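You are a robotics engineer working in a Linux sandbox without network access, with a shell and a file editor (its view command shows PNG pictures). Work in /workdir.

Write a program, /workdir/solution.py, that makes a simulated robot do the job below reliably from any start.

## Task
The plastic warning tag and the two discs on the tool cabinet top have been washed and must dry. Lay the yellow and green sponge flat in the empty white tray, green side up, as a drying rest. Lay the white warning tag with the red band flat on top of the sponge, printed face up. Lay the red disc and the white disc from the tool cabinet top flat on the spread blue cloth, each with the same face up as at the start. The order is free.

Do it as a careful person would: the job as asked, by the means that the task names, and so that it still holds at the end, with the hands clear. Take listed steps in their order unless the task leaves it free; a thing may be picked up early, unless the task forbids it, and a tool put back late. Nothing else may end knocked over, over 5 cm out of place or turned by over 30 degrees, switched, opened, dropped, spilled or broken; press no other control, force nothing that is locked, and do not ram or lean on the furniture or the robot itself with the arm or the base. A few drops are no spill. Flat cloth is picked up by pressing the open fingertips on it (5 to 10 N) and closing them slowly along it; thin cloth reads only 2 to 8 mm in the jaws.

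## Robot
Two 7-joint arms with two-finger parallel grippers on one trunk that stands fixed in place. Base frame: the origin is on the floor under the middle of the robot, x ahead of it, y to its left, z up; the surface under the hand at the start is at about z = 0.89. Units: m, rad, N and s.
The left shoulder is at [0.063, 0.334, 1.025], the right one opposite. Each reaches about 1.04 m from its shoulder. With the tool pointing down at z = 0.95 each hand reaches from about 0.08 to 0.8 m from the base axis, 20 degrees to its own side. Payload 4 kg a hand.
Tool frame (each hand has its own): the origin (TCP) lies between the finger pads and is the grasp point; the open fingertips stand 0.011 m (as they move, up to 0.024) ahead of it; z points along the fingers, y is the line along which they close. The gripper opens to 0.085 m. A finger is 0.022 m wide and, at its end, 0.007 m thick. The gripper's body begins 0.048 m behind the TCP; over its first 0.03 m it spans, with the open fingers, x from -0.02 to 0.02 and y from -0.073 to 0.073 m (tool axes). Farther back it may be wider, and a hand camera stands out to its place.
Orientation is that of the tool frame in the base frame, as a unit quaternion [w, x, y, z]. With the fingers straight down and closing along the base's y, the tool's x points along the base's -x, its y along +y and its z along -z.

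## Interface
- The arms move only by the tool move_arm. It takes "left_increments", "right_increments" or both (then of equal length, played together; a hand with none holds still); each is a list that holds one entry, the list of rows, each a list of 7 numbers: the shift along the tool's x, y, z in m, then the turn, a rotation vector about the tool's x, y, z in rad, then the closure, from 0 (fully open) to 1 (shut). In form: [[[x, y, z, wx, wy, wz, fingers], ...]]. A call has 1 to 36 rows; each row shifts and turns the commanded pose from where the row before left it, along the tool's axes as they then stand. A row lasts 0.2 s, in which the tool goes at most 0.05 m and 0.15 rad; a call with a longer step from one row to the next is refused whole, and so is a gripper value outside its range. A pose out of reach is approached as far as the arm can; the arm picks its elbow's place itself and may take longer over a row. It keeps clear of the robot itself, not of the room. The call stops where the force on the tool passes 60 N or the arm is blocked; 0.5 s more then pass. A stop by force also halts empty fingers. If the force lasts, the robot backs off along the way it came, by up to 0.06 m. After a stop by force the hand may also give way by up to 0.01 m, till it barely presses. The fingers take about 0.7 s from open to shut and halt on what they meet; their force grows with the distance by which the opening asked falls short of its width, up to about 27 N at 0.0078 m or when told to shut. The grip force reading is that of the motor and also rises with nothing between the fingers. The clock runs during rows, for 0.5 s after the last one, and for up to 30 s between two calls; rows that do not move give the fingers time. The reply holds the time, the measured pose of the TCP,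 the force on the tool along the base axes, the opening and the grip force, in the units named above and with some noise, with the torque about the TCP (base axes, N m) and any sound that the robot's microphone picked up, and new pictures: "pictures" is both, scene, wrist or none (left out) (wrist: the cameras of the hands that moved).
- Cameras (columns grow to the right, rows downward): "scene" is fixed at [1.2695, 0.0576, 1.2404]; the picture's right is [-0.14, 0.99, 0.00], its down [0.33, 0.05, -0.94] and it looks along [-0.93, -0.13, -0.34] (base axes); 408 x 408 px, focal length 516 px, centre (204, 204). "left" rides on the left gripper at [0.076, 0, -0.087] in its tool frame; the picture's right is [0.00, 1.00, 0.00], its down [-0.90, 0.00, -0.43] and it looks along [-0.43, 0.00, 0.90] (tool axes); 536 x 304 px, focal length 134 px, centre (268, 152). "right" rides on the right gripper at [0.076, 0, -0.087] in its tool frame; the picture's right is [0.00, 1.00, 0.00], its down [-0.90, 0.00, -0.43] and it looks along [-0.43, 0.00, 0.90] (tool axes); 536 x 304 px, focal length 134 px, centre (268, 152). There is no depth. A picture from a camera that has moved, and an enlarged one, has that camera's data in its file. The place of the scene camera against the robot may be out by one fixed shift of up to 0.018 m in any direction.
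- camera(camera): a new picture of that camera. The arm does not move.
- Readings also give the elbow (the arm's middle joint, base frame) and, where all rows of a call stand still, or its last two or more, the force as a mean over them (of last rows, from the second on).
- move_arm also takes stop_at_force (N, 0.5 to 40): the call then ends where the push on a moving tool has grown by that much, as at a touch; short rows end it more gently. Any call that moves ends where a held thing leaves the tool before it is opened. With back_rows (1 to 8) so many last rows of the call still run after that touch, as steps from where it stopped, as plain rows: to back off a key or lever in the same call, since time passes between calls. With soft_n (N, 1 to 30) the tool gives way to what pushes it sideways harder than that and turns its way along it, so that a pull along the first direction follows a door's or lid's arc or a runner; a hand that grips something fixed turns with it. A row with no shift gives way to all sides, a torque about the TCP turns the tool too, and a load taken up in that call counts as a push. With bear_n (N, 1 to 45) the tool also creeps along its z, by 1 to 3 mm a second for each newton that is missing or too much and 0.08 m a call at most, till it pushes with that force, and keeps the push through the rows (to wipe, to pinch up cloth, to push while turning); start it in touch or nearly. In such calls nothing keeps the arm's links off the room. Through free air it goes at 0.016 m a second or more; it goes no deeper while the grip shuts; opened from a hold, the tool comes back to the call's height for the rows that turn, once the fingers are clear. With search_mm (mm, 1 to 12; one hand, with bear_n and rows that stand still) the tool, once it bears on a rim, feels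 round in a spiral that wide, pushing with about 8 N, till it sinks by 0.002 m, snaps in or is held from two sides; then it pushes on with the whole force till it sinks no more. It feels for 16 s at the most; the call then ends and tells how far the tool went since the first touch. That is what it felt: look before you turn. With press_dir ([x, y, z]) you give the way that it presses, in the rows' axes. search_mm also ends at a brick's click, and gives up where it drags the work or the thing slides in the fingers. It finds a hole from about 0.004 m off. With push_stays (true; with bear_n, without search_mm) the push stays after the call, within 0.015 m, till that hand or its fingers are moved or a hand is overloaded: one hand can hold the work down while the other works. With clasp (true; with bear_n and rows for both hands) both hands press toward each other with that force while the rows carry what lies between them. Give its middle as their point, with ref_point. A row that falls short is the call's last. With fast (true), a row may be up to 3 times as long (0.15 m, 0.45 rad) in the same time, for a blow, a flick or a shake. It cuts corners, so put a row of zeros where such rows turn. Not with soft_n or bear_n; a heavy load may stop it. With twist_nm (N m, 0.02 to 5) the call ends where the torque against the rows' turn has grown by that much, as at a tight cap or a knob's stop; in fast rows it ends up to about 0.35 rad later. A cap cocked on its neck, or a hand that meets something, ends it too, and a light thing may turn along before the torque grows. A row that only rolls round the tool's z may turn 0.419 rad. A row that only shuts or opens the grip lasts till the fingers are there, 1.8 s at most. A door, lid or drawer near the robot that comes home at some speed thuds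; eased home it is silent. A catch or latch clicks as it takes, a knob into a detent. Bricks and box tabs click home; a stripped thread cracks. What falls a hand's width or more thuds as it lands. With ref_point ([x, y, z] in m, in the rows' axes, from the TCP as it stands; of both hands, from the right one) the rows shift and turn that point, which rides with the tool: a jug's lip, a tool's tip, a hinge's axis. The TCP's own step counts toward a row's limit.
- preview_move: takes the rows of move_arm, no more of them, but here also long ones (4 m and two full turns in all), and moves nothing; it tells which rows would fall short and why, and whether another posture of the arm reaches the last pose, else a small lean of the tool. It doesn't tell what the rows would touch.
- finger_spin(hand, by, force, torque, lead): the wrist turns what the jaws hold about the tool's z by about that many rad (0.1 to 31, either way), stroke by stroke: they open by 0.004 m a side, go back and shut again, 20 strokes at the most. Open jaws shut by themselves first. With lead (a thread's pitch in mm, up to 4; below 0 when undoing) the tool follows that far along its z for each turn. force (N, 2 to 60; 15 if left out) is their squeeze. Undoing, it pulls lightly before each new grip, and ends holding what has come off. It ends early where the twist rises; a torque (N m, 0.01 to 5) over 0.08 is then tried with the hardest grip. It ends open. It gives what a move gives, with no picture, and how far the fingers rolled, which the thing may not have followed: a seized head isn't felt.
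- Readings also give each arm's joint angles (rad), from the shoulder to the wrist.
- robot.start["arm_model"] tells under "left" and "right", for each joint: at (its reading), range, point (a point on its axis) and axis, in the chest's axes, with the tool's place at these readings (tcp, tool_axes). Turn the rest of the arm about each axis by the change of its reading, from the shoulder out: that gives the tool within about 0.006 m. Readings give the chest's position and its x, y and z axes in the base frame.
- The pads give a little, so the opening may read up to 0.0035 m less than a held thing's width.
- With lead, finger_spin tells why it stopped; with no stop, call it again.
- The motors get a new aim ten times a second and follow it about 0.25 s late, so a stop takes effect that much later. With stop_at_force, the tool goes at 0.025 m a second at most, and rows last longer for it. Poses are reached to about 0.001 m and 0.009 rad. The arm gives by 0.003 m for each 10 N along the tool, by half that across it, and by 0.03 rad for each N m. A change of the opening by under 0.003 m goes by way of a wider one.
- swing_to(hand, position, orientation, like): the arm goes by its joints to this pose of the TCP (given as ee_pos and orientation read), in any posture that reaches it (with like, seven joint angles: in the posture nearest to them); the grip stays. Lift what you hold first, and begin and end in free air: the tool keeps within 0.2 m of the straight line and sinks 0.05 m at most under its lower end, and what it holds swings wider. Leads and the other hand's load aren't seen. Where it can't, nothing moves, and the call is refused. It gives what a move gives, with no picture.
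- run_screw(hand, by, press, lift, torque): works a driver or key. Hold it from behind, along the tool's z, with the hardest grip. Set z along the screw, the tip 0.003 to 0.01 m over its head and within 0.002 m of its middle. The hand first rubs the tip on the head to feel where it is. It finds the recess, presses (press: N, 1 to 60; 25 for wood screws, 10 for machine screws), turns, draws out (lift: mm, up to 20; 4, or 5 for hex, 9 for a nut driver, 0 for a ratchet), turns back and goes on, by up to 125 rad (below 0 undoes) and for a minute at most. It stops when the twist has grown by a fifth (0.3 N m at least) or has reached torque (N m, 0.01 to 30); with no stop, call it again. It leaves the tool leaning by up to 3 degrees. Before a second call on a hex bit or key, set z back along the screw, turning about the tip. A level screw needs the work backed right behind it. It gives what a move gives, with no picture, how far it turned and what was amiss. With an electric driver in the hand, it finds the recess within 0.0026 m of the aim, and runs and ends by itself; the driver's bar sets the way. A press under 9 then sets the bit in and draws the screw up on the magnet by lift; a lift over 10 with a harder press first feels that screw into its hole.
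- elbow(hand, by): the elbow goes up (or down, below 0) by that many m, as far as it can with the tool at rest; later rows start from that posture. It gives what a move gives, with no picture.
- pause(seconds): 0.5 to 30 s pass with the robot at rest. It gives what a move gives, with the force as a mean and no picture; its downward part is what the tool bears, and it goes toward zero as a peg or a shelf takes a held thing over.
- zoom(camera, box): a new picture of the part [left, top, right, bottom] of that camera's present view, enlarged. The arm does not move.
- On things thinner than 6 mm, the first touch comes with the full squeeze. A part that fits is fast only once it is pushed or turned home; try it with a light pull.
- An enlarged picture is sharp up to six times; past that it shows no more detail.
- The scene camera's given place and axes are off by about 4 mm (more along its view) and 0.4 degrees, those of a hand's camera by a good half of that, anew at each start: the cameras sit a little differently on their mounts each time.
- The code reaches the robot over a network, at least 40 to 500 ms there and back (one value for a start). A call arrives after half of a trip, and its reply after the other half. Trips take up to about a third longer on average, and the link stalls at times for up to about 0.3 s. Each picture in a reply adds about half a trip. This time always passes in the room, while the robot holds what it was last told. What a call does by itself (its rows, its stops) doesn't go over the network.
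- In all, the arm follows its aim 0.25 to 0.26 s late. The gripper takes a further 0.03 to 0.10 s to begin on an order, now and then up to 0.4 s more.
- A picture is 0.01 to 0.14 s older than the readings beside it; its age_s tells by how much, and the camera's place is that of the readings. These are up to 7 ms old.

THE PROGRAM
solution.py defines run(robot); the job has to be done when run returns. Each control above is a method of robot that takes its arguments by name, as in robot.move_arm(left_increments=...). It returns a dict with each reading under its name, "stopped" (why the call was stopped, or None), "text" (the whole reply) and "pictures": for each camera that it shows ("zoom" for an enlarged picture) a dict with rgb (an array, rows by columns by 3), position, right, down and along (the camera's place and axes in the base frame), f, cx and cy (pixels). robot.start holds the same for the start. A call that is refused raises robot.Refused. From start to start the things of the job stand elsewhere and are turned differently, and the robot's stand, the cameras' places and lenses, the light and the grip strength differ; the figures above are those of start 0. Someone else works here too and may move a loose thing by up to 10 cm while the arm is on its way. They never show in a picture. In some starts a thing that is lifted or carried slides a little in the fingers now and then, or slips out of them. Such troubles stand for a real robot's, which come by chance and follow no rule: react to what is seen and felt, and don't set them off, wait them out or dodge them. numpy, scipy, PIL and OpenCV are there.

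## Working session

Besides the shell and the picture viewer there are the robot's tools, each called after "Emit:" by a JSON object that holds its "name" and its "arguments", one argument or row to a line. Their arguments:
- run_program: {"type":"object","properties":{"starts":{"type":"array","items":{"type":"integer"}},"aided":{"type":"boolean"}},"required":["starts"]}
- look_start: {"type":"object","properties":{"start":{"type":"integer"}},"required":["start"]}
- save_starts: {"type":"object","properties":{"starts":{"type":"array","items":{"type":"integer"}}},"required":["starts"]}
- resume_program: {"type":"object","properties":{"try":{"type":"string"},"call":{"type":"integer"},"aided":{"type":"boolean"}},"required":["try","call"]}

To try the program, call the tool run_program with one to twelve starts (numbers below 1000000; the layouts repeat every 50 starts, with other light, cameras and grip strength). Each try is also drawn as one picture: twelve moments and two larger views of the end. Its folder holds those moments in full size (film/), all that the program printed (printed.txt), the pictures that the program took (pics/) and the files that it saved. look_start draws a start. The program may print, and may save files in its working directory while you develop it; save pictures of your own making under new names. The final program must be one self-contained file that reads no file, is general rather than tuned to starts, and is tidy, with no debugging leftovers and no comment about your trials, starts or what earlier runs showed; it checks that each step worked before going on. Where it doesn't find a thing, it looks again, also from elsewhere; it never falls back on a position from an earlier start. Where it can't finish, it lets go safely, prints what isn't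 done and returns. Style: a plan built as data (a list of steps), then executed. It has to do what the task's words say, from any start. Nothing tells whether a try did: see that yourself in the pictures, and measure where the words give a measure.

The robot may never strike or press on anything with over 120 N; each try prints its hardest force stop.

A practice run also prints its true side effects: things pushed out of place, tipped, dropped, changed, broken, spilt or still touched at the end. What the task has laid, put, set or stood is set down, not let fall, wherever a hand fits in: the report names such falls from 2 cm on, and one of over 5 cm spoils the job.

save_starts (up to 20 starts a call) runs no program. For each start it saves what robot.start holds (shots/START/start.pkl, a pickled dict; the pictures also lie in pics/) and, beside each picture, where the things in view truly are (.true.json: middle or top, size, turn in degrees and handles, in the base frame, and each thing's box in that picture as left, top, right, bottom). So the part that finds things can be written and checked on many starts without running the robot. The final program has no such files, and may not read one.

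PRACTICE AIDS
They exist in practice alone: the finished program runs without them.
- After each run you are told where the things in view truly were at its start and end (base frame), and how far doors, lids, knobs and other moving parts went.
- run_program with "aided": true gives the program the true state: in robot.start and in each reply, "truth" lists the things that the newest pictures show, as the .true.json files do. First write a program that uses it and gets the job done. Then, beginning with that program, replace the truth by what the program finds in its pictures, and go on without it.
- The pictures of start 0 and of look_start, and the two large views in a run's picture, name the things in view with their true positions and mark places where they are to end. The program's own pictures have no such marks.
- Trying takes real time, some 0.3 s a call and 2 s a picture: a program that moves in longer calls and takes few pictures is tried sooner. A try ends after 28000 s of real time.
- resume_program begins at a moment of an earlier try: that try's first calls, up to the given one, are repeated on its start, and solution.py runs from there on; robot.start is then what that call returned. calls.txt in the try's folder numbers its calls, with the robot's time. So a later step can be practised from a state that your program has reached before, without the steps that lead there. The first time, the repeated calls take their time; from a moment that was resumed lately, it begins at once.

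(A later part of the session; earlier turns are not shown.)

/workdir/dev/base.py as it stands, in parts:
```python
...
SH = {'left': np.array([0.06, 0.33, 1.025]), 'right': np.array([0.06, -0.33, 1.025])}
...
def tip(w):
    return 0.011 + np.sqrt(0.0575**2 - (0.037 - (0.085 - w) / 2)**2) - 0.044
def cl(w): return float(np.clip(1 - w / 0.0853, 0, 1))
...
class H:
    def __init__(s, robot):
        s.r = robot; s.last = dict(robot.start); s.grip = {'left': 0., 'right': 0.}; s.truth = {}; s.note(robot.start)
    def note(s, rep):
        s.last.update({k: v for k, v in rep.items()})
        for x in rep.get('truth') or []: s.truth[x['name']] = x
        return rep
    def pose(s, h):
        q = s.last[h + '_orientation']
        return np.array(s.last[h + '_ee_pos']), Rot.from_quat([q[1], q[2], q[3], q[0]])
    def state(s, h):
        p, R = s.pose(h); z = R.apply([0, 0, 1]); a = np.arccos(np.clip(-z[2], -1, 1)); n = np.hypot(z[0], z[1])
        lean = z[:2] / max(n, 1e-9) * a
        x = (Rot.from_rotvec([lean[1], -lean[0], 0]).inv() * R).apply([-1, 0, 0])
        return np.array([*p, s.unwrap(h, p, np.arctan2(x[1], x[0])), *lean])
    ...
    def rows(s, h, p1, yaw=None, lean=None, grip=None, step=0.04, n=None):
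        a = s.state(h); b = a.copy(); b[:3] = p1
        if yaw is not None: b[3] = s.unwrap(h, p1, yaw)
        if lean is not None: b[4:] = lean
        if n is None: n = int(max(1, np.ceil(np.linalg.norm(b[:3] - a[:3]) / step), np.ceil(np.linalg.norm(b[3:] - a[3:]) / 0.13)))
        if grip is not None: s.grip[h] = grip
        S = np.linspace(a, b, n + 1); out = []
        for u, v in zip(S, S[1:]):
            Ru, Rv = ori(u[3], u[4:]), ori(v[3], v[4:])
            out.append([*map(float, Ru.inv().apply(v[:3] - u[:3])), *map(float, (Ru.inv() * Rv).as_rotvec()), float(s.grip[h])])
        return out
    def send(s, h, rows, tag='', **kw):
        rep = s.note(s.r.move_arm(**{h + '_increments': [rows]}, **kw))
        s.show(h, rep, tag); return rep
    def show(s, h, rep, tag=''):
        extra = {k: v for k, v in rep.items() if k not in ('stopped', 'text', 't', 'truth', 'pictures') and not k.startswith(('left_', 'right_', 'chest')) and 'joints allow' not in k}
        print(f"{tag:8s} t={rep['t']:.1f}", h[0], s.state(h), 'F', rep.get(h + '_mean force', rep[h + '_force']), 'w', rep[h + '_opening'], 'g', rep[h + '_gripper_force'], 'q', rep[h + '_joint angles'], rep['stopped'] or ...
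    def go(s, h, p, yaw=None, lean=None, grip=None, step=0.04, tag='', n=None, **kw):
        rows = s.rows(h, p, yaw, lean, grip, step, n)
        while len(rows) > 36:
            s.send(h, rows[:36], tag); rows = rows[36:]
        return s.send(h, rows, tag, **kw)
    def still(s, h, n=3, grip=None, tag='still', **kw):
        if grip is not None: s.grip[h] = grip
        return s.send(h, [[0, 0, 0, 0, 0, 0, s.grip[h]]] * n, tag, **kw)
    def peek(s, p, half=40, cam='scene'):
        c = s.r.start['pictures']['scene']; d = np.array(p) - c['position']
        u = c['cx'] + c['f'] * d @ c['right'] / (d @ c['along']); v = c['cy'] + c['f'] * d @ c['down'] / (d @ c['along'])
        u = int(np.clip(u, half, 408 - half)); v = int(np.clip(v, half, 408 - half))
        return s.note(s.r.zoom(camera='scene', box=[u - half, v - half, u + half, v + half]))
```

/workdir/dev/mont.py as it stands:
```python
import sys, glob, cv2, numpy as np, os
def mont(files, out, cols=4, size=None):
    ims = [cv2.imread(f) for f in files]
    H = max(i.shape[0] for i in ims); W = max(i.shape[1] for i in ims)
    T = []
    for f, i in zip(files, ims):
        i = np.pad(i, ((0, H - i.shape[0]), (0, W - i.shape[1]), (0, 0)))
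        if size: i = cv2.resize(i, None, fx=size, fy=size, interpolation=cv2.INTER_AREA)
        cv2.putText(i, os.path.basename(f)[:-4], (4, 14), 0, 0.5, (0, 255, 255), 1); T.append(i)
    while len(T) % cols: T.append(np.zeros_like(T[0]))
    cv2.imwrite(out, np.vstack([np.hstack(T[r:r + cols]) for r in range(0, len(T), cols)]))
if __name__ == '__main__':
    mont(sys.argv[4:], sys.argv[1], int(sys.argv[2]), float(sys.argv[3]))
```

View /workdir/pics/a.png

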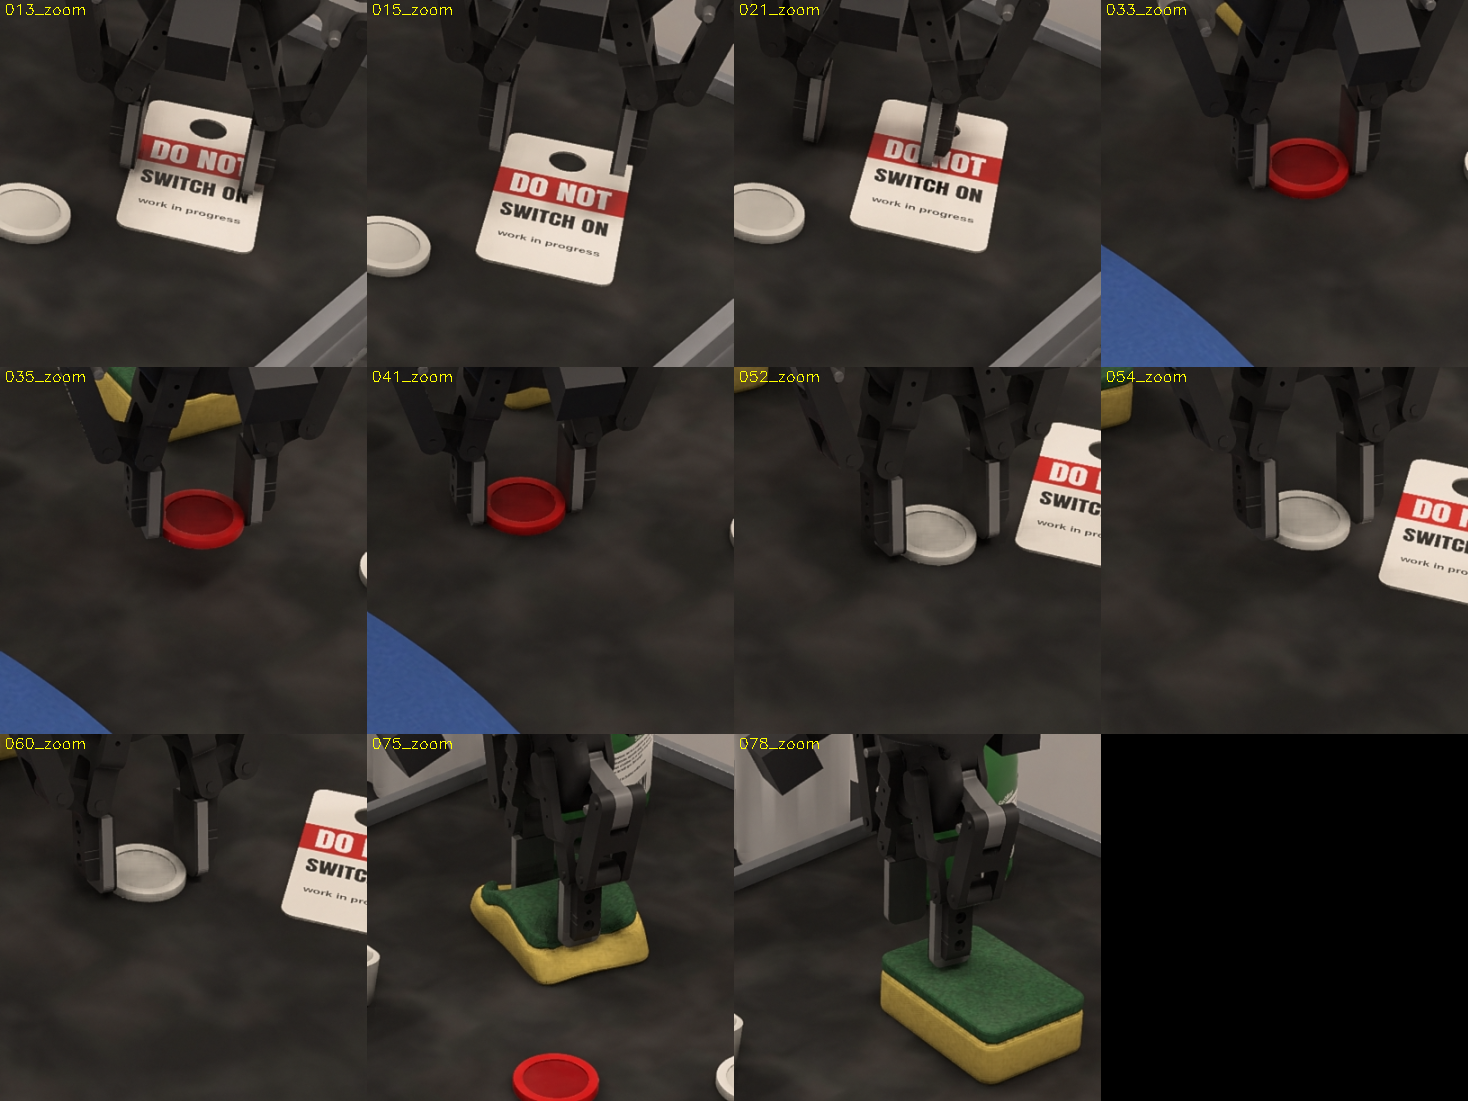

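```bash
cd /workdir; python3 - <<'EOF'
s=open('dev/base.py').read()
s=s.replace("s.truth = {}; s.note(robot.start)","s.truth = {}; s.note(robot.start); s.aim = {h: s.state(h) for h in SH}")
s=s.replace("a = s.state(h); b = a.copy(); b[:3] = p1","a = s.aim[h]; b = a.copy(); b[:3] = p1; s.aim[h] = b")
s=s.replace("""        s.show(h, rep, tag); return rep""","""        s.show(h, rep, tag)
        if rep['stopped'] or 'bear_n' in kw:
            m = s.state(h); s.aim[h][2] = m[2] - 0.0003 * max(0, rep.get(h + '_mean force', rep[h + '_force'])[2])
            if rep['stopped'] and 'measured' in rep['stopped']: s.aim[h] = m
        return rep""")
s=s.replace("""h[0], s.state(h), 'F', rep.get(h + '_mean force', rep[h + '_force']), 'w',""","""h[0], s.state(h)[:3], 'err', ((s.state(h) - s.aim[h]) * 1000).round(1), 'F', rep.get(h + '_mean force', rep[h + '_force']), 'T', rep[h + '_torque'], 'w',""")
s=s.replace(""" 'q', rep[h + '_joint angles'], rep['stopped'] or '', extra or '')""",""" (rep['stopped'] or '')[:70], [v for k, v in extra.items() if not k.startswith('stopped')] or '')""")
open('dev/base.py','w').write(s)
EOF
cat > solution.py <<'EOF'
exec(open('/workdir/dev/base.py').read())
def pinch(A, h, name, mode, press, w0, w1, n):
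    print('=====', mode, press, w0, w1, n)
    t = A.truth[name]; yaw = np.radians(t['yaw'] + 90)
    c = np.array(t['centre'])
    at = lambda z, w: np.array([c[0], c[1], z + tip(w)])
    A.go(h, at(0.896, w0), yaw, (0, 0), grip=cl(w0), tag='low')
    A.still(h, 4)
    A.go(h, at(0.885, w0), step=0.001, stop_at_force=2, tag='touch')
    A.still(h, 8, bear_n=press, tag='press')
    rows = [[0, 0, 0, 0, 0, 0, cl(x)] for x in np.linspace(w0, w1, n + 1)[1:]]
    A.grip[h] = cl(w1)
    if mode == 'bear': A.send(h, rows, tag='close', bear_n=press)
    else: A.send(h, rows, tag='close')
    A.still(h)
    p = A.aim[h][:3].copy()
    A.go(h, p + [0, 0, 0.02], step=0.003, tag='lift')
    A.still(h, 5, pictures='wrist')
    A.peek(c + [0, 0, 0.01], 34); print(A.truth[name])
    A.go(h, p + [0, 0, -0.005], step=0.002, stop_at_force=2, tag='set')
    A.still(h, grip=cl(0.072), tag='open')
    A.go(h, A.aim[h][:3] + [0, 0, 0.02], tag='up', pictures='wrist'); print(A.truth[name])
def run(robot):
    A = H(robot); h = 'left'
    p, R = A.pose(h)
    A.go(h, [p[0], p[1], 1.17], tag='up')
    A.go(h, [0.56, 0.05, 1.13], tag='out')
    A.go(h, [0.63, 0.1, 0.98], 2.0, tag='out', pictures='wrist')
    pinch(A, h, 'warning tag', 'bear', 8, 0.068, 0.050, 10)
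    pinch(A, h, 'warning tag', 'plain', 5, 0.066, 0.050, 1)
    pinch(A, h, 'warning tag', 'plain', 5, 0.066, 0.050, 8)
    pinch(A, h, 'warning tag', 'bear', 5, 0.068, 0.050, 10)
    pinch(A, h, 'warning tag', 'bear', 12, 0.068, 0.056, 8)
EOF
```

```text
(no output)
```

Emit:
{"name": "run_program", "arguments": {
  "starts": [1],
  "aided": true
}}

```text
start 1: the program ran to its end; ended at 112 s after 63 calls; force stops 0; side effects: none; picture: runs/005_start1/film.png
truly, at the start (base frame, m): sponge middle [0.463, 0.068, 0.906]; white stock tray top [0.378, -0.171, 0.893], turned 86.0 degrees; warning tag middle [0.683, 0.122, 0.891], turned 26.0 degrees; red disc middle [0.588, -0.034, 0.892], turned -28.0 degrees; microfibre cloth middle [0.624, -0.268, 0.893]; white disc middle [0.653, 0.038, 0.892], turned -86.0 degrees; spray bottle trigger middle [0.369, 0.219, 1.07], turned to -0.0 degrees (shut 0.0, open 20.0); spray bottle middle [0.38, 0.19, 1.002], turned -70.0 degrees; stock tray middle [0.378, -0.171, 0.905], turned 86.0 degrees; top tool cabinet drawer middle [0.653, -0.08, 0.776], slid to 0.0 (shut 0.0, open 0.415)
truly, at the end (base frame, m): sponge middle [0.463, 0.068, 0.906]; white stock tray top [0.378, -0.171, 0.893], turned 86.0 degrees; warning tag middle [0.687, 0.125, 0.891], turned 26.0 degrees; red disc middle [0.588, -0.034, 0.892], turned -28.0 degrees; microfibre cloth middle [0.624, -0.268, 0.893]; white disc middle [0.653, 0.038, 0.892], turned -86.0 degrees; stock tray middle [0.378, -0.171, 0.905], turned 86.0 degrees; top tool cabinet drawer middle [0.653, -0.08, 0.776], slid to 0.0 (shut 0.0, open 0.415); spray bottle middle [0.38, 0.19, 1.002], turned -70.0 degrees; spray bottle trigger middle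 [0.369, 0.219, 1.07], turned to -0.0 degrees (shut 0.0, open 20.0); second tool cabinet drawer middle [0.653, -0.08, 0.64], slid to 0.0 (shut 0.0, open 0.415)
truly, parts that move: spray bottle trigger turns from 0 (shut) to 20 (open) degrees: -0 at the start, -0 to -0 on the way, -0 at the end; top tool cabinet drawer slides from 0 (shut) to 415 (open) mm: 0 at the start, 0 to 0 on the way, 0 at the end; second tool cabinet drawer slides from 0 (shut) to 415 (open) mm: 0 at the start, 0 to 0 on the way, 0 at the end
 (left hand): the force on the tool changed by as muc 
open     t=91.4 l [0.6868 0.123  0.9124] err [ 0.8  0.   0.1 -1.9  2.3 -3.8] F [-0.14, 0.17, 0.03] T [-0.02, -0.02, 0.0] w 0.0717 g 0.0  
up       t=92.3 l [0.6848 0.1238 0.9346] err [-1.2  0.8  2.3 -1.9  2.3 -3.8] F [0.3, 0.0, -0.7] T [-0.01, -0.02, -0.01] w 0.0717 g 0.0  
{'name': 'warning tag', 'centre': [0.687, 0.125, 0.891], 'size': [0.06, 0.11, 0.002], 'yaw': 26.0, 'tilt': 0, 'foot_top_z': [0.89, 0.891]}
===== bear 12 0.068 0.056 8
low      t=93.8 l [0.6861 0.1265 0.9147] err [-0.9  1.5  1.8 -1.9  3.4 -2.1] F [0.2, -0.2, 0.3] T [0.0, -0.02, 0.01] w 0.0676 g 0.1  
still    t=95.2 l [0.6861 0.1265 0.9149] err [-0.9  1.5  2.  -1.9  3.4 -2.1] F [0.19, -0.09, 0.07] T [0.0, -0.01, 0.02] w 0.0676 g 0.1  
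touch    t=97.8 l [0.6863 0.1251 0.9069] err [-0.7  0.1  5.  -1.9  1.7 -1.1] F [-0.2, 0.9, 0.3] T [0.0, 0.02, -0.02] w 0.0676 g 0.3 stopped in row 10 (left hand): the force on the tool changed by as muc 
press    t=100.1 l [0.6866 0.1252 0.9065] err [-0.4  0.2 -0.3 -2.9  4.  -4.9] F [-1.82, 0.37, 10.21] T [0.06, 0.25, -0.04] w 0.0685 g 4.2  
close    t=102.8 l [0.6862 0.1244 0.9105] err [-0.8 -0.6  7.1 -0.2  6.1 -1.5] F [-2.42, -0.11, 13.19] T [-0.06, 0.21, -0.02] w 0.0571 g 4.3  
still    t=104.1 l [0.6864 0.1244 0.9105] err [-0.6 -0.6  4.  -0.2  6.1 -1.5] F [-2.4, -0.4, 13.22] T [-0.06, 0.23, 0.0] w 0.0571 g 4.9  
lift     t=106.0 l [0.6862 0.1251 0.9117] err [ -0.8   0.1 -14.8  -0.2   2.8   0.6] F [0.3, -0.7, 0.8] T [0.01, -0.01, 0.0] w 0.0561 g 0.1 stopped in row 6 (left hand): the held thing left the tool; the comman 
still    t=107.6 l [0.6861 0.1251 0.9117] err [-0.1  0.   0.   0.   0.   0. ] F [0.02, 0.19, 0.15] T [0.0, -0.02, -0.02] w 0.0561 g 0.1  
{'name': 'warning tag', 'centre': [0.687, 0.125, 0.891], 'size': [0.06, 0.11, 0.002], 'yaw': 26.0, 'tilt': 0, 'foot_top_z': [0.89, 0.891]}
set      t=109.2 l [0.6864 0.1252 0.911 ] err [-0.6  0.2  9.5  0.   0.   0. ] F [0.0, -0.3, 0.8] T [0.03, 0.01, 0.02] w 0.0561 g 0.2 stopped in row 3 (left hand): the force on the tool changed by as much 
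open     t=110.6 l [0.6859 0.1253 0.9109] err [-1.1  0.3  0.1  0.   0.   0. ] F [-0.04, 0.01, 0.08] T [-0.02, 0.02, -0.02] w 0.072 g 0.1  
up       t=111.5 l [0.6855 0.1258 0.9324] err [-1.5  0.8  1.6  0.   0.   0. ] F [0.1, 0.1, -0.1] T [-0.03, -0.01, 0.01] w 0.0716 g 0.1  
{'name': 'warning tag', 'centre': [0.687, 0.125, 0.891], 'size': [0.06, 0.11, 0.002], 'yaw': 26.0, 'tilt': 0, 'foot_top_z': [0.89, 0.891]}
```

```bash
cd /workdir; R=$(ls -d runs/* | tail -1); cut -c1-230 $R/printed.txt | tr -s ' '; python3 dev/mont.py pics/a.png 3 1 $R/pics/*zoom.png
```

```text
up t=1.1 l [0.4364 0.1422 1.1686] err [-1. 0.3 -1.4 2. 2. -2. ] F [0.7, -0.3, -0.5] T [0.01, 0.03, -0.02] w 0.0851 g 0.0 
out t=2.6 l [0.5583 0.0494 1.131 ] err [-1.7 -0.6 1. 0. -4. 2. ] F [0.2, 0.4, -0.2] T [0.0, 0.01, 0.04] w 0.0851 g 0.0 
out t=6.7 l [0.6297 0.0993 0.9795] err [-0.3 -0.7 -0.5 5.5 -4.4 0.5] F [-0.5, 0.2, 0.3] T [0.02, 0.0, 0.01] w 0.0851 g 0.0 
===== bear 8 0.068 0.05 10
low t=8.1 l [0.6828 0.1212 0.9127] err [-0.2 -0.8 -0.2 2.6 -2.1 -3.4] F [0.5, -0.6, 0.3] T [-0.04, -0.01, -0.02] w 0.0683 g 0.0 
still t=9.8 l [0.6829 0.1212 0.9128] err [-0.1 -0.8 -0.1 2.6 -0.4 -4.5] F [-0.18, -0.19, -0.17] T [-0.04, -0.01, -0.03] w 0.0683 g 0.0 
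touch t=12.5 l [0.6832 0.1213 0.9067] err [ 0.2 -0.7 4.8 1.5 0.6 -2.8] F [-0.7, 0.0, 0.4] T [0.02, 0.0, 0.04] w 0.0683 g 0.4 stopped in row 10 (left hand): the force on the tool changed by as muc 
press t=15.3 l [0.6838 0.121 0.9064] err [ 0.8 -1. -0.2 4.3 2.8 0.6] F [-1.19, 0.85, 7.02] T [0.03, 0.0, -0.02] w 0.0683 g 1.3 
close t=18.5 l [0.6832 0.1203 0.9125] err [ 0.2 -1.7 8.2 -0.2 4. -4.9] F [-2.36, 0.36, 9.36] T [0.02, 0.03, -0.02] w 0.0503 g 0.1 stopped in row 10 (left hand): the held thing left the tool; the comma 
still t=19.8 l [0.6832 0.1202 0.9125] err [ 0. -0.1 0. 0. 0. 0. ] F [-0.1, -0.07, 1.13] T [0.0, 0.02, -0.03] w 0.0503 g 0.4 
lift t=21.9 l [0.6834 0.1201 0.9338] err [ 0.2 -0.2 1.3 0. 0. 0. ] F [0.2, -0.1, 0.5] T [0.02, 0.01, 0.01] w 0.0503 g 0.0 
still t=23.6 l [0.6834 0.1202 0.9337] err [ 0.2 -0.1 1.2 0. 0. 0. ] F [-0.07, 0.06, -0.05] T [-0.01, -0.02, 0.03] w 0.0503 g 0.1 
{'name': 'warning tag', 'centre': [0.683, 0.122, 0.891], 'size': [0.06, 0.11, 0.002], 'yaw': 26.0, 'tilt': 0, 'foot_top_z': [0.89, 0.891]}
set t=27.1 l [0.6835 0.1205 0.9123] err [0.3 0.2 4.8 0. 0. 0. ] F [-0.6, 0.5, -0.3] T [0.01, 0.06, 0.04] w 0.0503 g 0.1 stopped in row 13 (left hand): the force on the tool changed by as muc 
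open t=28.6 l [0.6834 0.1205 0.9123] err [0.2 0.2 0. 0. 0. 0. ] F [-0.1, 0.07, 0.04] T [0.02, -0.01, 0.0] w 0.0721 g 0.0 
up t=29.5 l [0.6843 0.1212 0.9327] err [1.1 0.9 0.4 0. 0. 0. ] F [-0.5, 0.5, 0.1] T [0.03, 0.01, 0.02] w 0.0721 g 0.0 
{'name': 'warning tag', 'centre': [0.683, 0.121, 0.891], 'size': [0.06, 0.11, 0.002], 'yaw': 26.0, 'tilt': 0, 'foot_top_z': [0.89, 0.891]}
===== plain 5 0.066 0.05 1
low t=31.0 l [0.683 0.1203 0.9141] err [ 0. -0.7 0.6 -0.2 0. 0. ] F [-0.6, -0.1, 0.0] T [0.0, 0.0, 0.01] w 0.0659 g 0.0 
still t=32.4 l [0.683 0.1203 0.9142] err [ 0. -0.7 0.7 -0.2 0. 0. ] F [0.15, 0.11, -0.08] T [-0.02, 0.03, -0.02] w 0.0659 g 0.1 
touch t=34.8 l [0.6837 0.1214 0.9073] err [ 0.7 0.4 4.8 -0.2 0. 0. ] F [0.3, 0.0, 0.1] T [0.02, -0.03, 0.02] w 0.0659 g 0.5 stopped in row 9 (left hand): the force on the tool changed by as much 
press t=37.1 l [0.6837 0.1215 0.9073] err [ 0.7 0.5 0. -0.2 0. 0. ] F [-1.11, 0.61, 4.57] T [-0.01, 0.06, 0.0] w 0.0663 g 0.3 
close t=38.4 l [0.6841 0.1203 0.9122] err [ 1.1 -0.7 6.3 -0.2 6.8 -4.2] F [-1.05, -0.15, 8.4] T [0.07, 0.11, 0.05] w 0.0499 g 1.9 
still t=39.7 l [0.6841 0.1204 0.9122] err [ 1.1 -0.6 6.3 -0.2 7.4 -7. ] F [-0.85, -0.46, 10.26] T [0.0, 0.13, 0.05] w 0.0499 g 2.6 
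lift t=41.7 l [0.6837 0.1207 0.9236] err [ 0.7 -0.3 -2.3 -0.2 0. 0. ] F [-0.2, 0.1, -0.5] T [0.02, -0.02, -0.02] w 0.0498 g 0.1 
still t=43.5 l [0.6836 0.1208 0.9234] err [ 0.6 -0.2 -2.5 -0.2 -1.7 1.1] F [-0.17, 0.02, 0.1] T [0.01, -0.03, 0.03] w 0.0498 g 0.1 
{'name': 'warning tag', 'centre': [0.684, 0.123, 0.891], 'size': [0.06, 0.11, 0.002], 'yaw': 26.0, 'tilt': 0, 'foot_top_z': [0.89, 0.891]}
set t=46.1 l [0.684 0.1209 0.9125] err [ 1. -0.1 11.6 -0.2 -1.7 1.1] F [0.0, 0.0, 0.7] T [-0.02, -0.01, 0.0] w 0.0498 g 0.4 stopped in row 8 (left hand): the force on the tool changed by as much 
open t=47.6 l [0.6841 0.1209 0.9125] err [ 1.1 -0.1 0.2 -0.2 -1.7 1.1] F [-0.16, 0.07, 0.03] T [0.0, 0.01, -0.02] w 0.0716 g 0.1 
up t=48.5 l [0.6842 0.1218 0.9322] err [ 1.2 0.8 -0.1 -0.2 -1.7 1.1] F [-0.1, -0.3, -1.2] T [-0.02, 0.01, 0.01] w 0.0716 g 0.0 
{'name': 'warning tag', 'centre': [0.685, 0.123, 0.891], 'size': [0.06, 0.11, 0.002], 'yaw': 26.0, 'tilt': 0, 'foot_top_z': [0.89, 0.891]}
===== plain 5 0.066 0.05 8
low t=50.0 l [0.6848 0.1248 0.9135] err [-0.2 1.8 0. -0.2 -1.7 1.1] F [0.0, -0.3, 0.7] T [-0.03, -0.01, 0.01] w 0.0656 g 0.1 
still t=51.7 l [0.6848 0.1248 0.9137] err [-0.2 1.8 0.2 -0.2 -1.7 1.1] F [-0.06, -0.15, -0.14] T [-0.01, -0.02, 0.01] w 0.0656 g 0.1 
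touch t=54.4 l [0.6853 0.1236 0.9073] err [ 0.3 0.6 4.8 -0.2 -1.7 1.1] F [0.6, 0.3, 1.3] T [0.03, -0.02, 0.01] w 0.0656 g 0.4 stopped in row 10 (left hand): the force on the tool changed by as muc 
press t=56.6 l [0.6855 0.1237 0.9072] err [ 0.5 0.7 0.3 -0.2 0. 0. ] F [-0.79, 0.55, 4.77] T [-0.02, 0.08, -0.01] w 0.066 g 1.3 
close t=59.4 l [0.686 0.1225 0.9125] err [ 1. -0.5 6.7 -1.9 4. -4.9] F [-1.4, 0.15, 7.91] T [0.0, 0.04, 0.0] w 0.0491 g 0.5 stopped in row 8 (left hand): the held thing left the tool; the comman 
still t=60.7 l [0.6859 0.1225 0.9126] err [-0.1 0. 0.1 0. 2.8 0.6] F [0.02, 0.36, 1.42] T [0.0, 0.06, 0.01] w 0.0491 g 0.2 
lift t=62.8 l [0.6855 0.1221 0.9318] err [-0.5 -0.4 -0.7 0. 2.8 0.6] F [0.1, -0.4, -0.2] T [0.0, -0.02, -0.01] w 0.0491 g 0.1 
still t=64.5 l [0.6854 0.1223 0.9315] err [-0.6 -0.2 -1. 0. 2.8 0.6] F [-0.12, -0.02, 0.23] T [0.01, -0.01, 0.0] w 0.0491 g 0.1 
{'name': 'warning tag', 'centre': [0.686, 0.123, 0.891], 'size': [0.06, 0.11, 0.002], 'yaw': 26.0, 'tilt': 0, 'foot_top_z': [0.89, 0.891]}
set t=68.0 l [0.6862 0.1226 0.9126] err [0.2 0.1 5.1 0. 2.8 0.6] F [-0.6, 0.0, 1.0] T [-0.01, 0.01, -0.01] w 0.0491 g 0.0 stopped in row 12 (left hand): the force on the tool changed by as muc 
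open t=69.4 l [0.6862 0.1226 0.9125] err [0.2 0.1 0.2 0. 2.8 0.6] F [0.25, 0.28, 0.02] T [-0.02, 0.01, -0.01] w 0.0723 g 0.1 
up t=70.5 l [0.686 0.1227 0.9327] err [0. 0.2 0.4 0. 2.8 0.6] F [-0.2, -0.2, 0.4] T [-0.04, 0.02, -0.03] w 0.0723 g 0.0 
{'name': 'warning tag', 'centre': [0.686, 0.123, 0.891], 'size': [0.06, 0.11, 0.002], 'yaw': 26.0, 'tilt': 0, 'foot_top_z': [0.89, 0.891]}
===== bear 5 0.068 0.05 10
low t=72.0 l [0.6858 0.1235 0.9138] err [-0.2 0.5 0.9 -1.9 2.8 0.6] F [-0.1, 0.1, 0.2] T [-0.01, -0.05, -0.01] w 0.0685 g 0.1 
still t=73.6 l [0.6858 0.1235 0.914 ] err [-0.2 0.5 1.1 -1.9 2.8 0.6] F [-0.07, 0.19, -0.07] T [0.02, -0.01, 0.01] w 0.0685 g 0.0 
touch t=76.4 l [0.6853 0.1228 0.9067] err [-0.7 -0.2 4.8 -1.9 0. 0. ] F [0.1, 0.1, 0.7] T [-0.03, 0.03, -0.03] w 0.0685 g 0.1 stopped in row 11 (left hand): the force on the tool changed by as muc 
press t=78.7 l [0.6855 0.1229 0.9065] err [-0.5 -0.1 0. -2.9 0.6 -2.8] F [-1.61, -0.04, 4.34] T [-0.02, 0.13, 0.0] w 0.0688 g 2.5 
close t=81.6 l [0.6865 0.122 0.9124] err [ 0.5 -1. 7.2 -2.9 6.8 -4.3] F [-1.43, -0.02, 6.78] T [-0.01, 0.11, -0.01] w 0.049 g 1.0 
still t=82.9 l [0.6866 0.122 0.9124] err [ 0.6 -1. 2. -2.9 6.8 -4.3] F [-1.28, -0.96, 6.27] T [-0.02, 0.11, 0.05] w 0.049 g 0.9 
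lift t=85.0 l [0.6861 0.1226 0.9278] err [ 0.1 -0.4 -2.6 -2.9 3.4 -2.1] F [0.0, 0.6, 0.0] T [0.01, 0.01, 0.02] w 0.0497 g 0.1 
still t=86.6 l [0.6861 0.1226 0.9273] err [ 0.1 -0.4 -3.1 -1.9 3.4 -2.1] F [0.22, 0.06, 0.1] T [-0.05, 0.0, -0.01] w 0.0497 g 0.0 
{'name': 'warning tag', 'centre': [0.687, 0.124, 0.891], 'size': [0.06, 0.11, 0.002], 'yaw': 26.0, 'tilt': 0, 'foot_top_z': [0.89, 0.891]}
set t=89.7 l [0.6868 0.123 0.9125] err [ 0.8 0. 7.1 -1.9 1.7 -1.1] F [-0.4, -0.4, 0.6] T [0.0, 0.0, 0.0] w 0.0497 g 0.0 stopped in row 11 (left hand): the force on the tool changed by as muc 
open t=91.4 l [0.6868 0.123 0.9124] err [ 0.8 0. 0.1 -1.9 2.3 -3.8] F [-0.14, 0.17, 0.03] T [-0.02, -0.02, 0.0] w 0.0717 g 0.0 
up t=92.3 l [0.6848 0.1238 0.9346] err [-1.2 0.8 2.3 -1.9 2.3 -3.8] F [0.3, 0.0, -0.7] T [-0.01, -0.02, -0.01] w 0.0717 g 0.0 
{'name': 'warning tag', 'centre': [0.687, 0.125, 0.891], 'size': [0.06, 0.11, 0.002], 'yaw': 26.0, 'tilt': 0, 'foot_top_z': [0.89, 0.891]}
===== bear 12 0.068 0.056 8
low t=93.8 l [0.6861 0.1265 0.9147] err [-0.9 1.5 1.8 -1.9 3.4 -2.1] F [0.2, -0.2, 0.3] T [0.0, -0.02, 0.01] w 0.0676 g 0.1 
still t=95.2 l [0.6861 0.1265 0.9149] err [-0.9 1.5 2. -1.9 3.4 -2.1] F [0.19, -0.09, 0.07] T [0.0, -0.01, 0.02] w 0.0676 g 0.1 
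touch t=97.8 l [0.6863 0.1251 0.9069] err [-0.7 0.1 5. -1.9 1.7 -1.1] F [-0.2, 0.9, 0.3] T [0.0, 0.02, -0.02] w 0.0676 g 0.3 stopped in row 10 (left hand): the force on the tool changed by as muc 
press t=100.1 l [0.6866 0.1252 0.9065] err [-0.4 0.2 -0.3 -2.9 4. -4.9] F [-1.82, 0.37, 10.21] T [0.06, 0.25, -0.04] w 0.0685 g 4.2 
close t=102.8 l [0.6862 0.1244 0.9105] err [-0.8 -0.6 7.1 -0.2 6.1 -1.5] F [-2.42, -0.11, 13.19] T [-0.06, 0.21, -0.02] w 0.0571 g 4.3 
still t=104.1 l [0.6864 0.1244 0.9105] err [-0.6 -0.6 4. -0.2 6.1 -1.5] F [-2.4, -0.4, 13.22] T [-0.06, 0.23, 0.0] w 0.0571 g 4.9 
lift t=106.0 l [0.6862 0.1251 0.9117] err [ -0.8 0.1 -14.8 -0.2 2.8 0.6] F [0.3, -0.7, 0.8] T [0.01, -0.01, 0.0] w 0.0561 g 0.1 stopped in row 6 (left hand): the held thing left the tool; the comman 
still t=107.6 l [0.6861 0.1251 0.9117] err [-0.1 0. 0. 0. 0. 0. ] F [0.02, 0.19, 0.15] T [0.0, -0.02, -0.02] w 0.0561 g 0.1 
{'name': 'warning tag', 'centre': [0.687, 0.125, 0.891], 'size': [0.06, 0.11, 0.002], 'yaw': 26.0, 'tilt': 0, 'foot_top_z': [0.89, 0.891]}
set t=109.2 l [0.6864 0.1252 0.911 ] err [-0.6 0.2 9.5 0. 0. 0. ] F [0.0, -0.3, 0.8] T [0.03, 0.01, 0.02] w 0.0561 g 0.2 stopped in row 3 (left hand): the force on the tool changed by as much 
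open t=110.6 l [0.6859 0.1253 0.9109] err [-1.1 0.3 0.1 0. 0. 0. ] F [-0.04, 0.01, 0.08] T [-0.02, 0.02, -0.02] w 0.072 g 0.1 
up t=111.5 l [0.6855 0.1258 0.9324] err [-1.5 0.8 1.6 0. 0. 0. ] F [0.1, 0.1, -0.1] T [-0.03, -0.01, 0.01] w 0.0716 g 0.1 
{'name': 'warning tag', 'centre': [0.687, 0.125, 0.891], 'size': [0.06, 0.11, 0.002], 'yaw': 26.0, 'tilt': 0, 'foot_top_z': [0.89, 0.891]}
```

```bash
cd /workdir; cat > solution.py <<'EOF'
exec(open('/workdir/dev/base.py').read())
def pinch(A, h, name, press, ws, look=False):
    print('=====', press, ws)
    t = A.truth[name]; yaw = np.radians(t['yaw'] + 90); w0 = ws[0]
    c = np.array(t['centre'])
    at = lambda z, w: np.array([c[0], c[1], z + tip(w)])
    A.go(h, at(0.896, w0), yaw, (0, 0), grip=cl(w0), tag='low')
    A.go(h, at(0.885, w0), step=0.001, stop_at_force=2, tag='touch')
    A.go(h, A.aim[h][:3] - [0, 0, press * 0.0003], n=3, tag='press')
    A.still(h)
    for w in ws[1:]:
        A.still(h, 4, grip=cl(w), tag=f'w{w}')
        print('      tip z', A.state(h)[2] - tip(A.last[h + '_opening']))
        if look: A.note(A.r.zoom(camera=h, box=[214, 140, 322, 200])); A.peek(c, 34)
    p = A.aim[h][:3].copy()
    A.go(h, p + [0, 0, 0.02], step=0.003, tag='lift')
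    A.still(h, 5)
    A.peek(c + [0, 0, 0.01], 34); print(A.truth[name])
    A.go(h, p + [0, 0, -0.005], step=0.002, stop_at_force=2, tag='set')
    A.still(h, grip=cl(0.072), tag='open')
    A.go(h, A.aim[h][:3] + [0, 0, 0.02], tag='up', pictures='wrist')
def run(robot):
    A = H(robot); h = 'left'
    p, R = A.pose(h)
    A.go(h, [p[0], p[1], 1.17], tag='up')
    A.go(h, [0.56, 0.05, 1.13], tag='out')
    A.go(h, [0.63, 0.1, 0.98], 2.0, tag='out', pictures='wrist')
    pinch(A, h, 'warning tag', 3, [0.0685, 0.0650, 0.0615, 0.058, 0.0545], True)
    pinch(A, h, 'warning tag', 1, [0.066, 0.059])
    pinch(A, h, 'warning tag', 1, [0.066, 0.0575])
EOF
```

```text
(no output)
```

Emit:
{"name": "run_program", "arguments": {
  "starts": [1],
  "aided": true
}}

```text
start 1: the program ran to its end; ended at 66 s after 47 calls; force stops 0; side effects: none; picture: runs/006_start1/film.png
truly, at the start (base frame, m): sponge middle [0.463, 0.068, 0.906]; white stock tray top [0.378, -0.171, 0.893], turned 86.0 degrees; warning tag middle [0.683, 0.122, 0.891], turned 26.0 degrees; red disc middle [0.588, -0.034, 0.892], turned -28.0 degrees; microfibre cloth middle [0.624, -0.268, 0.893]; white disc middle [0.653, 0.038, 0.892], turned -86.0 degrees; spray bottle trigger middle [0.369, 0.219, 1.07], turned to -0.0 degrees (shut 0.0, open 20.0); spray bottle middle [0.38, 0.19, 1.002], turned -70.0 degrees; stock tray middle [0.378, -0.171, 0.905], turned 86.0 degrees; top tool cabinet drawer middle [0.653, -0.08, 0.776], slid to 0.0 (shut 0.0, open 0.415)
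truly, at the end (base frame, m): sponge middle [0.463, 0.068, 0.906]; white stock tray top [0.378, -0.171, 0.893], turned 86.0 degrees; warning tag middle [0.711, 0.166, 0.891], turned 45.0 degrees; red disc middle [0.588, -0.034, 0.892], turned -28.0 degrees; microfibre cloth middle [0.624, -0.268, 0.893]; white disc middle [0.653, 0.038, 0.892], turned -86.0 degrees; stock tray middle [0.378, -0.171, 0.905], turned 86.0 degrees; top tool cabinet drawer middle [0.653, -0.08, 0.776], slid to 0.0 (shut 0.0, open 0.415); spray bottle middle [0.38, 0.19, 1.002], turned -70.0 degrees; spray bottle trigger middle [0.369, 0.219, 1.07], turned to -0.0 degrees (shut 0.0, open 20.0); second tool cabinet drawer middle [0.653, -0.08, 0.64], slid to 0.0 (shut 0.0, open 0.415)
truly, parts that move: spray bottle trigger turns from 0 (shut) to 20 (open) degrees: -0 at the start, -0 to -0 on the way, -0 at the end; top tool cabinet drawer slides from 0 (shut) to 415 (open) mm: 0 at the start, 0 to 0 on the way, 0 at the end; second tool cabinet drawer slides from 0 (shut) to 415 (open) mm: 0 at the start, 0 to 0 on the way, 0 at the end
 [0.4, 0.5, 0.3] T [0.0, 0.0, 0.0] w 0.059 g 0.1  
still    t=42.6 l [0.7099 0.1651 0.9271] err [-0.1  0.1 -0.3 -0.5 -0.8 -1.8] F [-0.04, -0.24, 0.1] T [-0.02, 0.01, -0.01] w 0.059 g 0.0  
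{'name': 'warning tag', 'centre': [0.71, 0.166, 0.891], 'size': [0.06, 0.11, 0.002], 'yaw': 45.0, 'tilt': 0, 'foot_top_z': [0.89, 0.891]}
set      t=45.8 l [0.7099 0.1647 0.9107] err [-0.1 -0.3  8.3 -0.5 -0.8 -1.8] F [-0.5, -0.3, 0.1] T [0.05, 0.0, -0.01] w 0.059 g 0.1 stopped in row 11 (left hand): the force on the tool changed by as muc 
open     t=47.2 l [0.7099 0.1647 0.9107] err [-0.1 -0.3  0.  -0.5 -0.8 -1.8] F [0.14, -0.2, 0.19] T [-0.02, 0.01, 0.01] w 0.0717 g 0.1  
up       t=48.1 l [0.7088 0.1678 0.9305] err [-1.2  2.8 -0.2 -2.3  1.1 -2.6] F [-0.7, 0.1, -1.2] T [0.02, 0.01, -0.02] w 0.0717 g 0.0  
===== 1 [0.066, 0.0575]
low      t=49.5 l [0.7089 0.1676 0.9142] err [-2.1  1.6  0.7 -0.5 -0.8 -1.8] F [-1.1, -0.2, -0.3] T [-0.01, 0.02, 0.01] w 0.0658 g 0.2  
touch    t=52.0 l [0.7114 0.1657 0.9074] err [ 0.4 -0.3  4.9 -0.5 -0.8 -1.8] F [0.4, 0.4, -0.3] T [0.01, -0.01, 0.02] w 0.0658 g 0.1 stopped in row 9 (left hand): the force on the tool changed by as much 
press    t=53.2 l [0.7107 0.1651 0.9075] err [-0.3 -0.9  0.4 -0.5  1.1 -2.6] F [1.2, 0.0, 2.1] T [0.03, -0.02, -0.04] w 0.0659 g 0.6  
still    t=54.5 l [0.7105 0.1653 0.9075] err [-0.5 -0.7  0.4 -0.5  1.1 -2.6] F [1.22, -1.04, 2.28] T [0.02, -0.03, -0.03] w 0.0659 g 0.9  
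w0.0575  t=56.2 l [0.7104 0.1653 0.9108] err [-0.6 -0.7  3.7 -0.5  2.9 -3.4] F [-0.37, -0.66, 6.02] T [0.01, 0.02, 0.02] w 0.0564 g 1.3  
      tip z 0.8909704628072516
lift     t=58.3 l [0.7116 0.1652 0.9275] err [ 0.6 -0.8  0.4 -0.5 -0.8 -1.8] F [-0.2, -0.1, 0.1] T [0.04, 0.02, -0.03] w 0.0579 g 0.0  
still    t=59.9 l [0.7117 0.1652 0.9277] err [ 0.7 -0.8  0.6 -0.5 -0.8 -1.8] F [0.27, 0.1, -0.04] T [-0.01, -0.01, 0.0] w 0.0579 g 0.1  
{'name': 'warning tag', 'centre': [0.711, 0.166, 0.891], 'size': [0.06, 0.11, 0.002], 'yaw': 45.0, 'tilt': 0, 'foot_top_z': [0.89, 0.891]}
set      t=63.1 l [0.7107 0.166  0.9107] err [-0.3  0.   8.6 -0.5  0.   0. ] F [-0.2, 0.2, -1.1] T [0.06, 0.0, -0.01] w 0.0579 g 0.1 stopped in row 11 (left hand): the force on the tool changed by as muc 
open     t=64.6 l [0.7107 0.166  0.9107] err [-0.3  0.   0.  -0.5  0.   0. ] F [-0.09, -0.09, 0.02] T [-0.04, 0.03, 0.02] w 0.072 g 0.1  
up       t=65.5 l [0.71   0.1645 0.9297] err [-1.  -1.5 -1.  -0.5  0.   0. ] F [0.5, 0.8, -1.0] T [0.01, 0.03, 0.0] w 0.072 g 0.1
```

```bash
cd /workdir; R=$(ls -d runs/* | tail -1); cut -c1-200 $R/printed.txt | tr -s ' ' | grep -v -E '^(up|out|low|open|set)'; python3 dev/mont.py pics/a.png 4 0.9 $R/pics/*zoom.png
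```

```text
===== 3 [0.0685, 0.065, 0.0615, 0.058, 0.0545]
touch t=10.3 l [0.6837 0.1219 0.9081] err [ 0.7 -0.1 6.3 -0.2 -0.6 2.8] F [-0.7, -0.6, 0.0] T [-0.03, -0.03, -0.03] w 0.0683 g 0.3 stopped in row 9 (left hand): the force on the tool changed by a
press t=11.7 l [0.6837 0.1218 0.9079] err [ 0.7 -0.2 0.7 -0.2 1.1 1.7] F [0.9, -0.8, 2.0] T [0.04, -0.06, 0.0] w 0.0683 g 0.3 
still t=12.9 l [0.6837 0.1218 0.9079] err [ 0.7 -0.2 0.7 -0.2 1.1 1.7] F [0.06, -0.25, 2.12] T [0.02, -0.1, -0.01] w 0.0683 g 0.8 
w0.065 t=14.4 l [0.6843 0.1222 0.9084] err [1.3 0.2 1.2 1.5 7.6 4.7] F [0.15, 0.27, 3.12] T [0.1, -0.13, 0.02] w 0.0657 g 1.2 
 tip z 0.8908210765239116
w0.0615 t=16.5 l [0.6846 0.122 0.9093] err [1.6 0. 2.1 2.6 7.2 0.2] F [0.8, 0.67, 4.28] T [0.11, -0.12, -0.06] w 0.062 g 0.9 
 tip z 0.8907636050930995
w0.058 t=18.7 l [0.6845 0.1224 0.9103] err [1.5 0.4 3.1 2.6 3.8 2.3] F [0.84, 0.34, 5.44] T [0.1, -0.16, -0.02] w 0.0587 g 2.1 
 tip z 0.8909795690002462
w0.0545 t=20.9 l [0.685 0.1221 0.911 ] err [ 2. 0.1 3.8 4.3 8.9 -0.8] F [0.83, 0.79, 5.74] T [0.08, -0.15, -0.04] w 0.0553 g 2.3 
 tip z 0.8909375132508851
lift t=23.4 l [0.6832 0.1208 0.9269] err [ 0.2 -1.2 -0.3 1.5 -0.4 -4.5] F [0.3, 0.3, -0.8] T [0.01, 0.01, 0.03] w 0.0547 g 0.1 
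still t=25.1 l [0.6831 0.121 0.9266] err [ 0.1 -1. -0.6 1.5 -0.4 -4.5] F [-0.31, 0.05, 0.02] T [0.01, -0.01, 0.0] w 0.0547 g 0.1 
{'name': 'warning tag', 'centre': [0.709, 0.165, 0.891], 'size': [0.06, 0.11, 0.002], 'yaw': 45.0, 'tilt': 0, 'foot_top_z': [0.89, 0.891]}
===== 1 [0.066, 0.059]
touch t=34.6 l [0.71 0.1645 0.9078] err [ 0. -0.5 5.3 -0.5 1.1 -2.6] F [0.0, 0.6, 0.3] T [0.01, -0.03, 0.01] w 0.0656 g 0.2 stopped in row 10 (left hand): the force on the tool changed by as m
press t=35.9 l [0.7102 0.1659 0.9076] err [ 0.2 0.9 0.2 -0.5 1.1 -2.6] F [-0.1, -0.4, 0.2] T [-0.01, 0.02, 0.03] w 0.0656 g 0.1 
still t=37.2 l [0.7102 0.1656 0.9075] err [ 0.2 0.6 0.1 -0.5 1.1 -2.6] F [-0.19, -0.13, 0.08] T [0.02, -0.01, 0.02] w 0.0656 g 0.0 
w0.059 t=38.9 l [0.7105 0.1656 0.9099] err [ 0.5 0.6 2.5 -0.5 1.1 -2.6] F [0.25, 0.31, 2.37] T [0.03, 0.02, -0.03] w 0.059 g 0.5 
 tip z 0.8906482057724331
lift t=41.0 l [0.71 0.165 0.9274] err [ 0. 0. -0. -2.3 1.1 -2.6] F [0.4, 0.5, 0.3] T [0.0, 0.0, 0.0] w 0.059 g 0.1 
still t=42.6 l [0.7099 0.1651 0.9271] err [-0.1 0.1 -0.3 -0.5 -0.8 -1.8] F [-0.04, -0.24, 0.1] T [-0.02, 0.01, -0.01] w 0.059 g 0.0 
{'name': 'warning tag', 'centre': [0.71, 0.166, 0.891], 'size': [0.06, 0.11, 0.002], 'yaw': 45.0, 'tilt': 0, 'foot_top_z': [0.89, 0.891]}
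===== 1 [0.066, 0.0575]
touch t=52.0 l [0.7114 0.1657 0.9074] err [ 0.4 -0.3 4.9 -0.5 -0.8 -1.8] F [0.4, 0.4, -0.3] T [0.01, -0.01, 0.02] w 0.0658 g 0.1 stopped in row 9 (left hand): the force on the tool changed by as m
press t=53.2 l [0.7107 0.1651 0.9075] err [-0.3 -0.9 0.4 -0.5 1.1 -2.6] F [1.2, 0.0, 2.1] T [0.03, -0.02, -0.04] w 0.0659 g 0.6 
still t=54.5 l [0.7105 0.1653 0.9075] err [-0.5 -0.7 0.4 -0.5 1.1 -2.6] F [1.22, -1.04, 2.28] T [0.02, -0.03, -0.03] w 0.0659 g 0.9 
w0.0575 t=56.2 l [0.7104 0.1653 0.9108] err [-0.6 -0.7 3.7 -0.5 2.9 -3.4] F [-0.37, -0.66, 6.02] T [0.01, 0.02, 0.02] w 0.0564 g 1.3 
 tip z 0.8909704628072516
lift t=58.3 l [0.7116 0.1652 0.9275] err [ 0.6 -0.8 0.4 -0.5 -0.8 -1.8] F [-0.2, -0.1, 0.1] T [0.04, 0.02, -0.03] w 0.0579 g 0.0 
still t=59.9 l [0.7117 0.1652 0.9277] err [ 0.7 -0.8 0.6 -0.5 -0.8 -1.8] F [0.27, 0.1, -0.04] T [-0.01, -0.01, 0.0] w 0.0579 g 0.1 
{'name': 'warning tag', 'centre': [0.711, 0.166, 0.891], 'size': [0.06, 0.11, 0.002], 'yaw': 45.0, 'tilt': 0, 'foot_top_z': [0.89, 0.891]}
```

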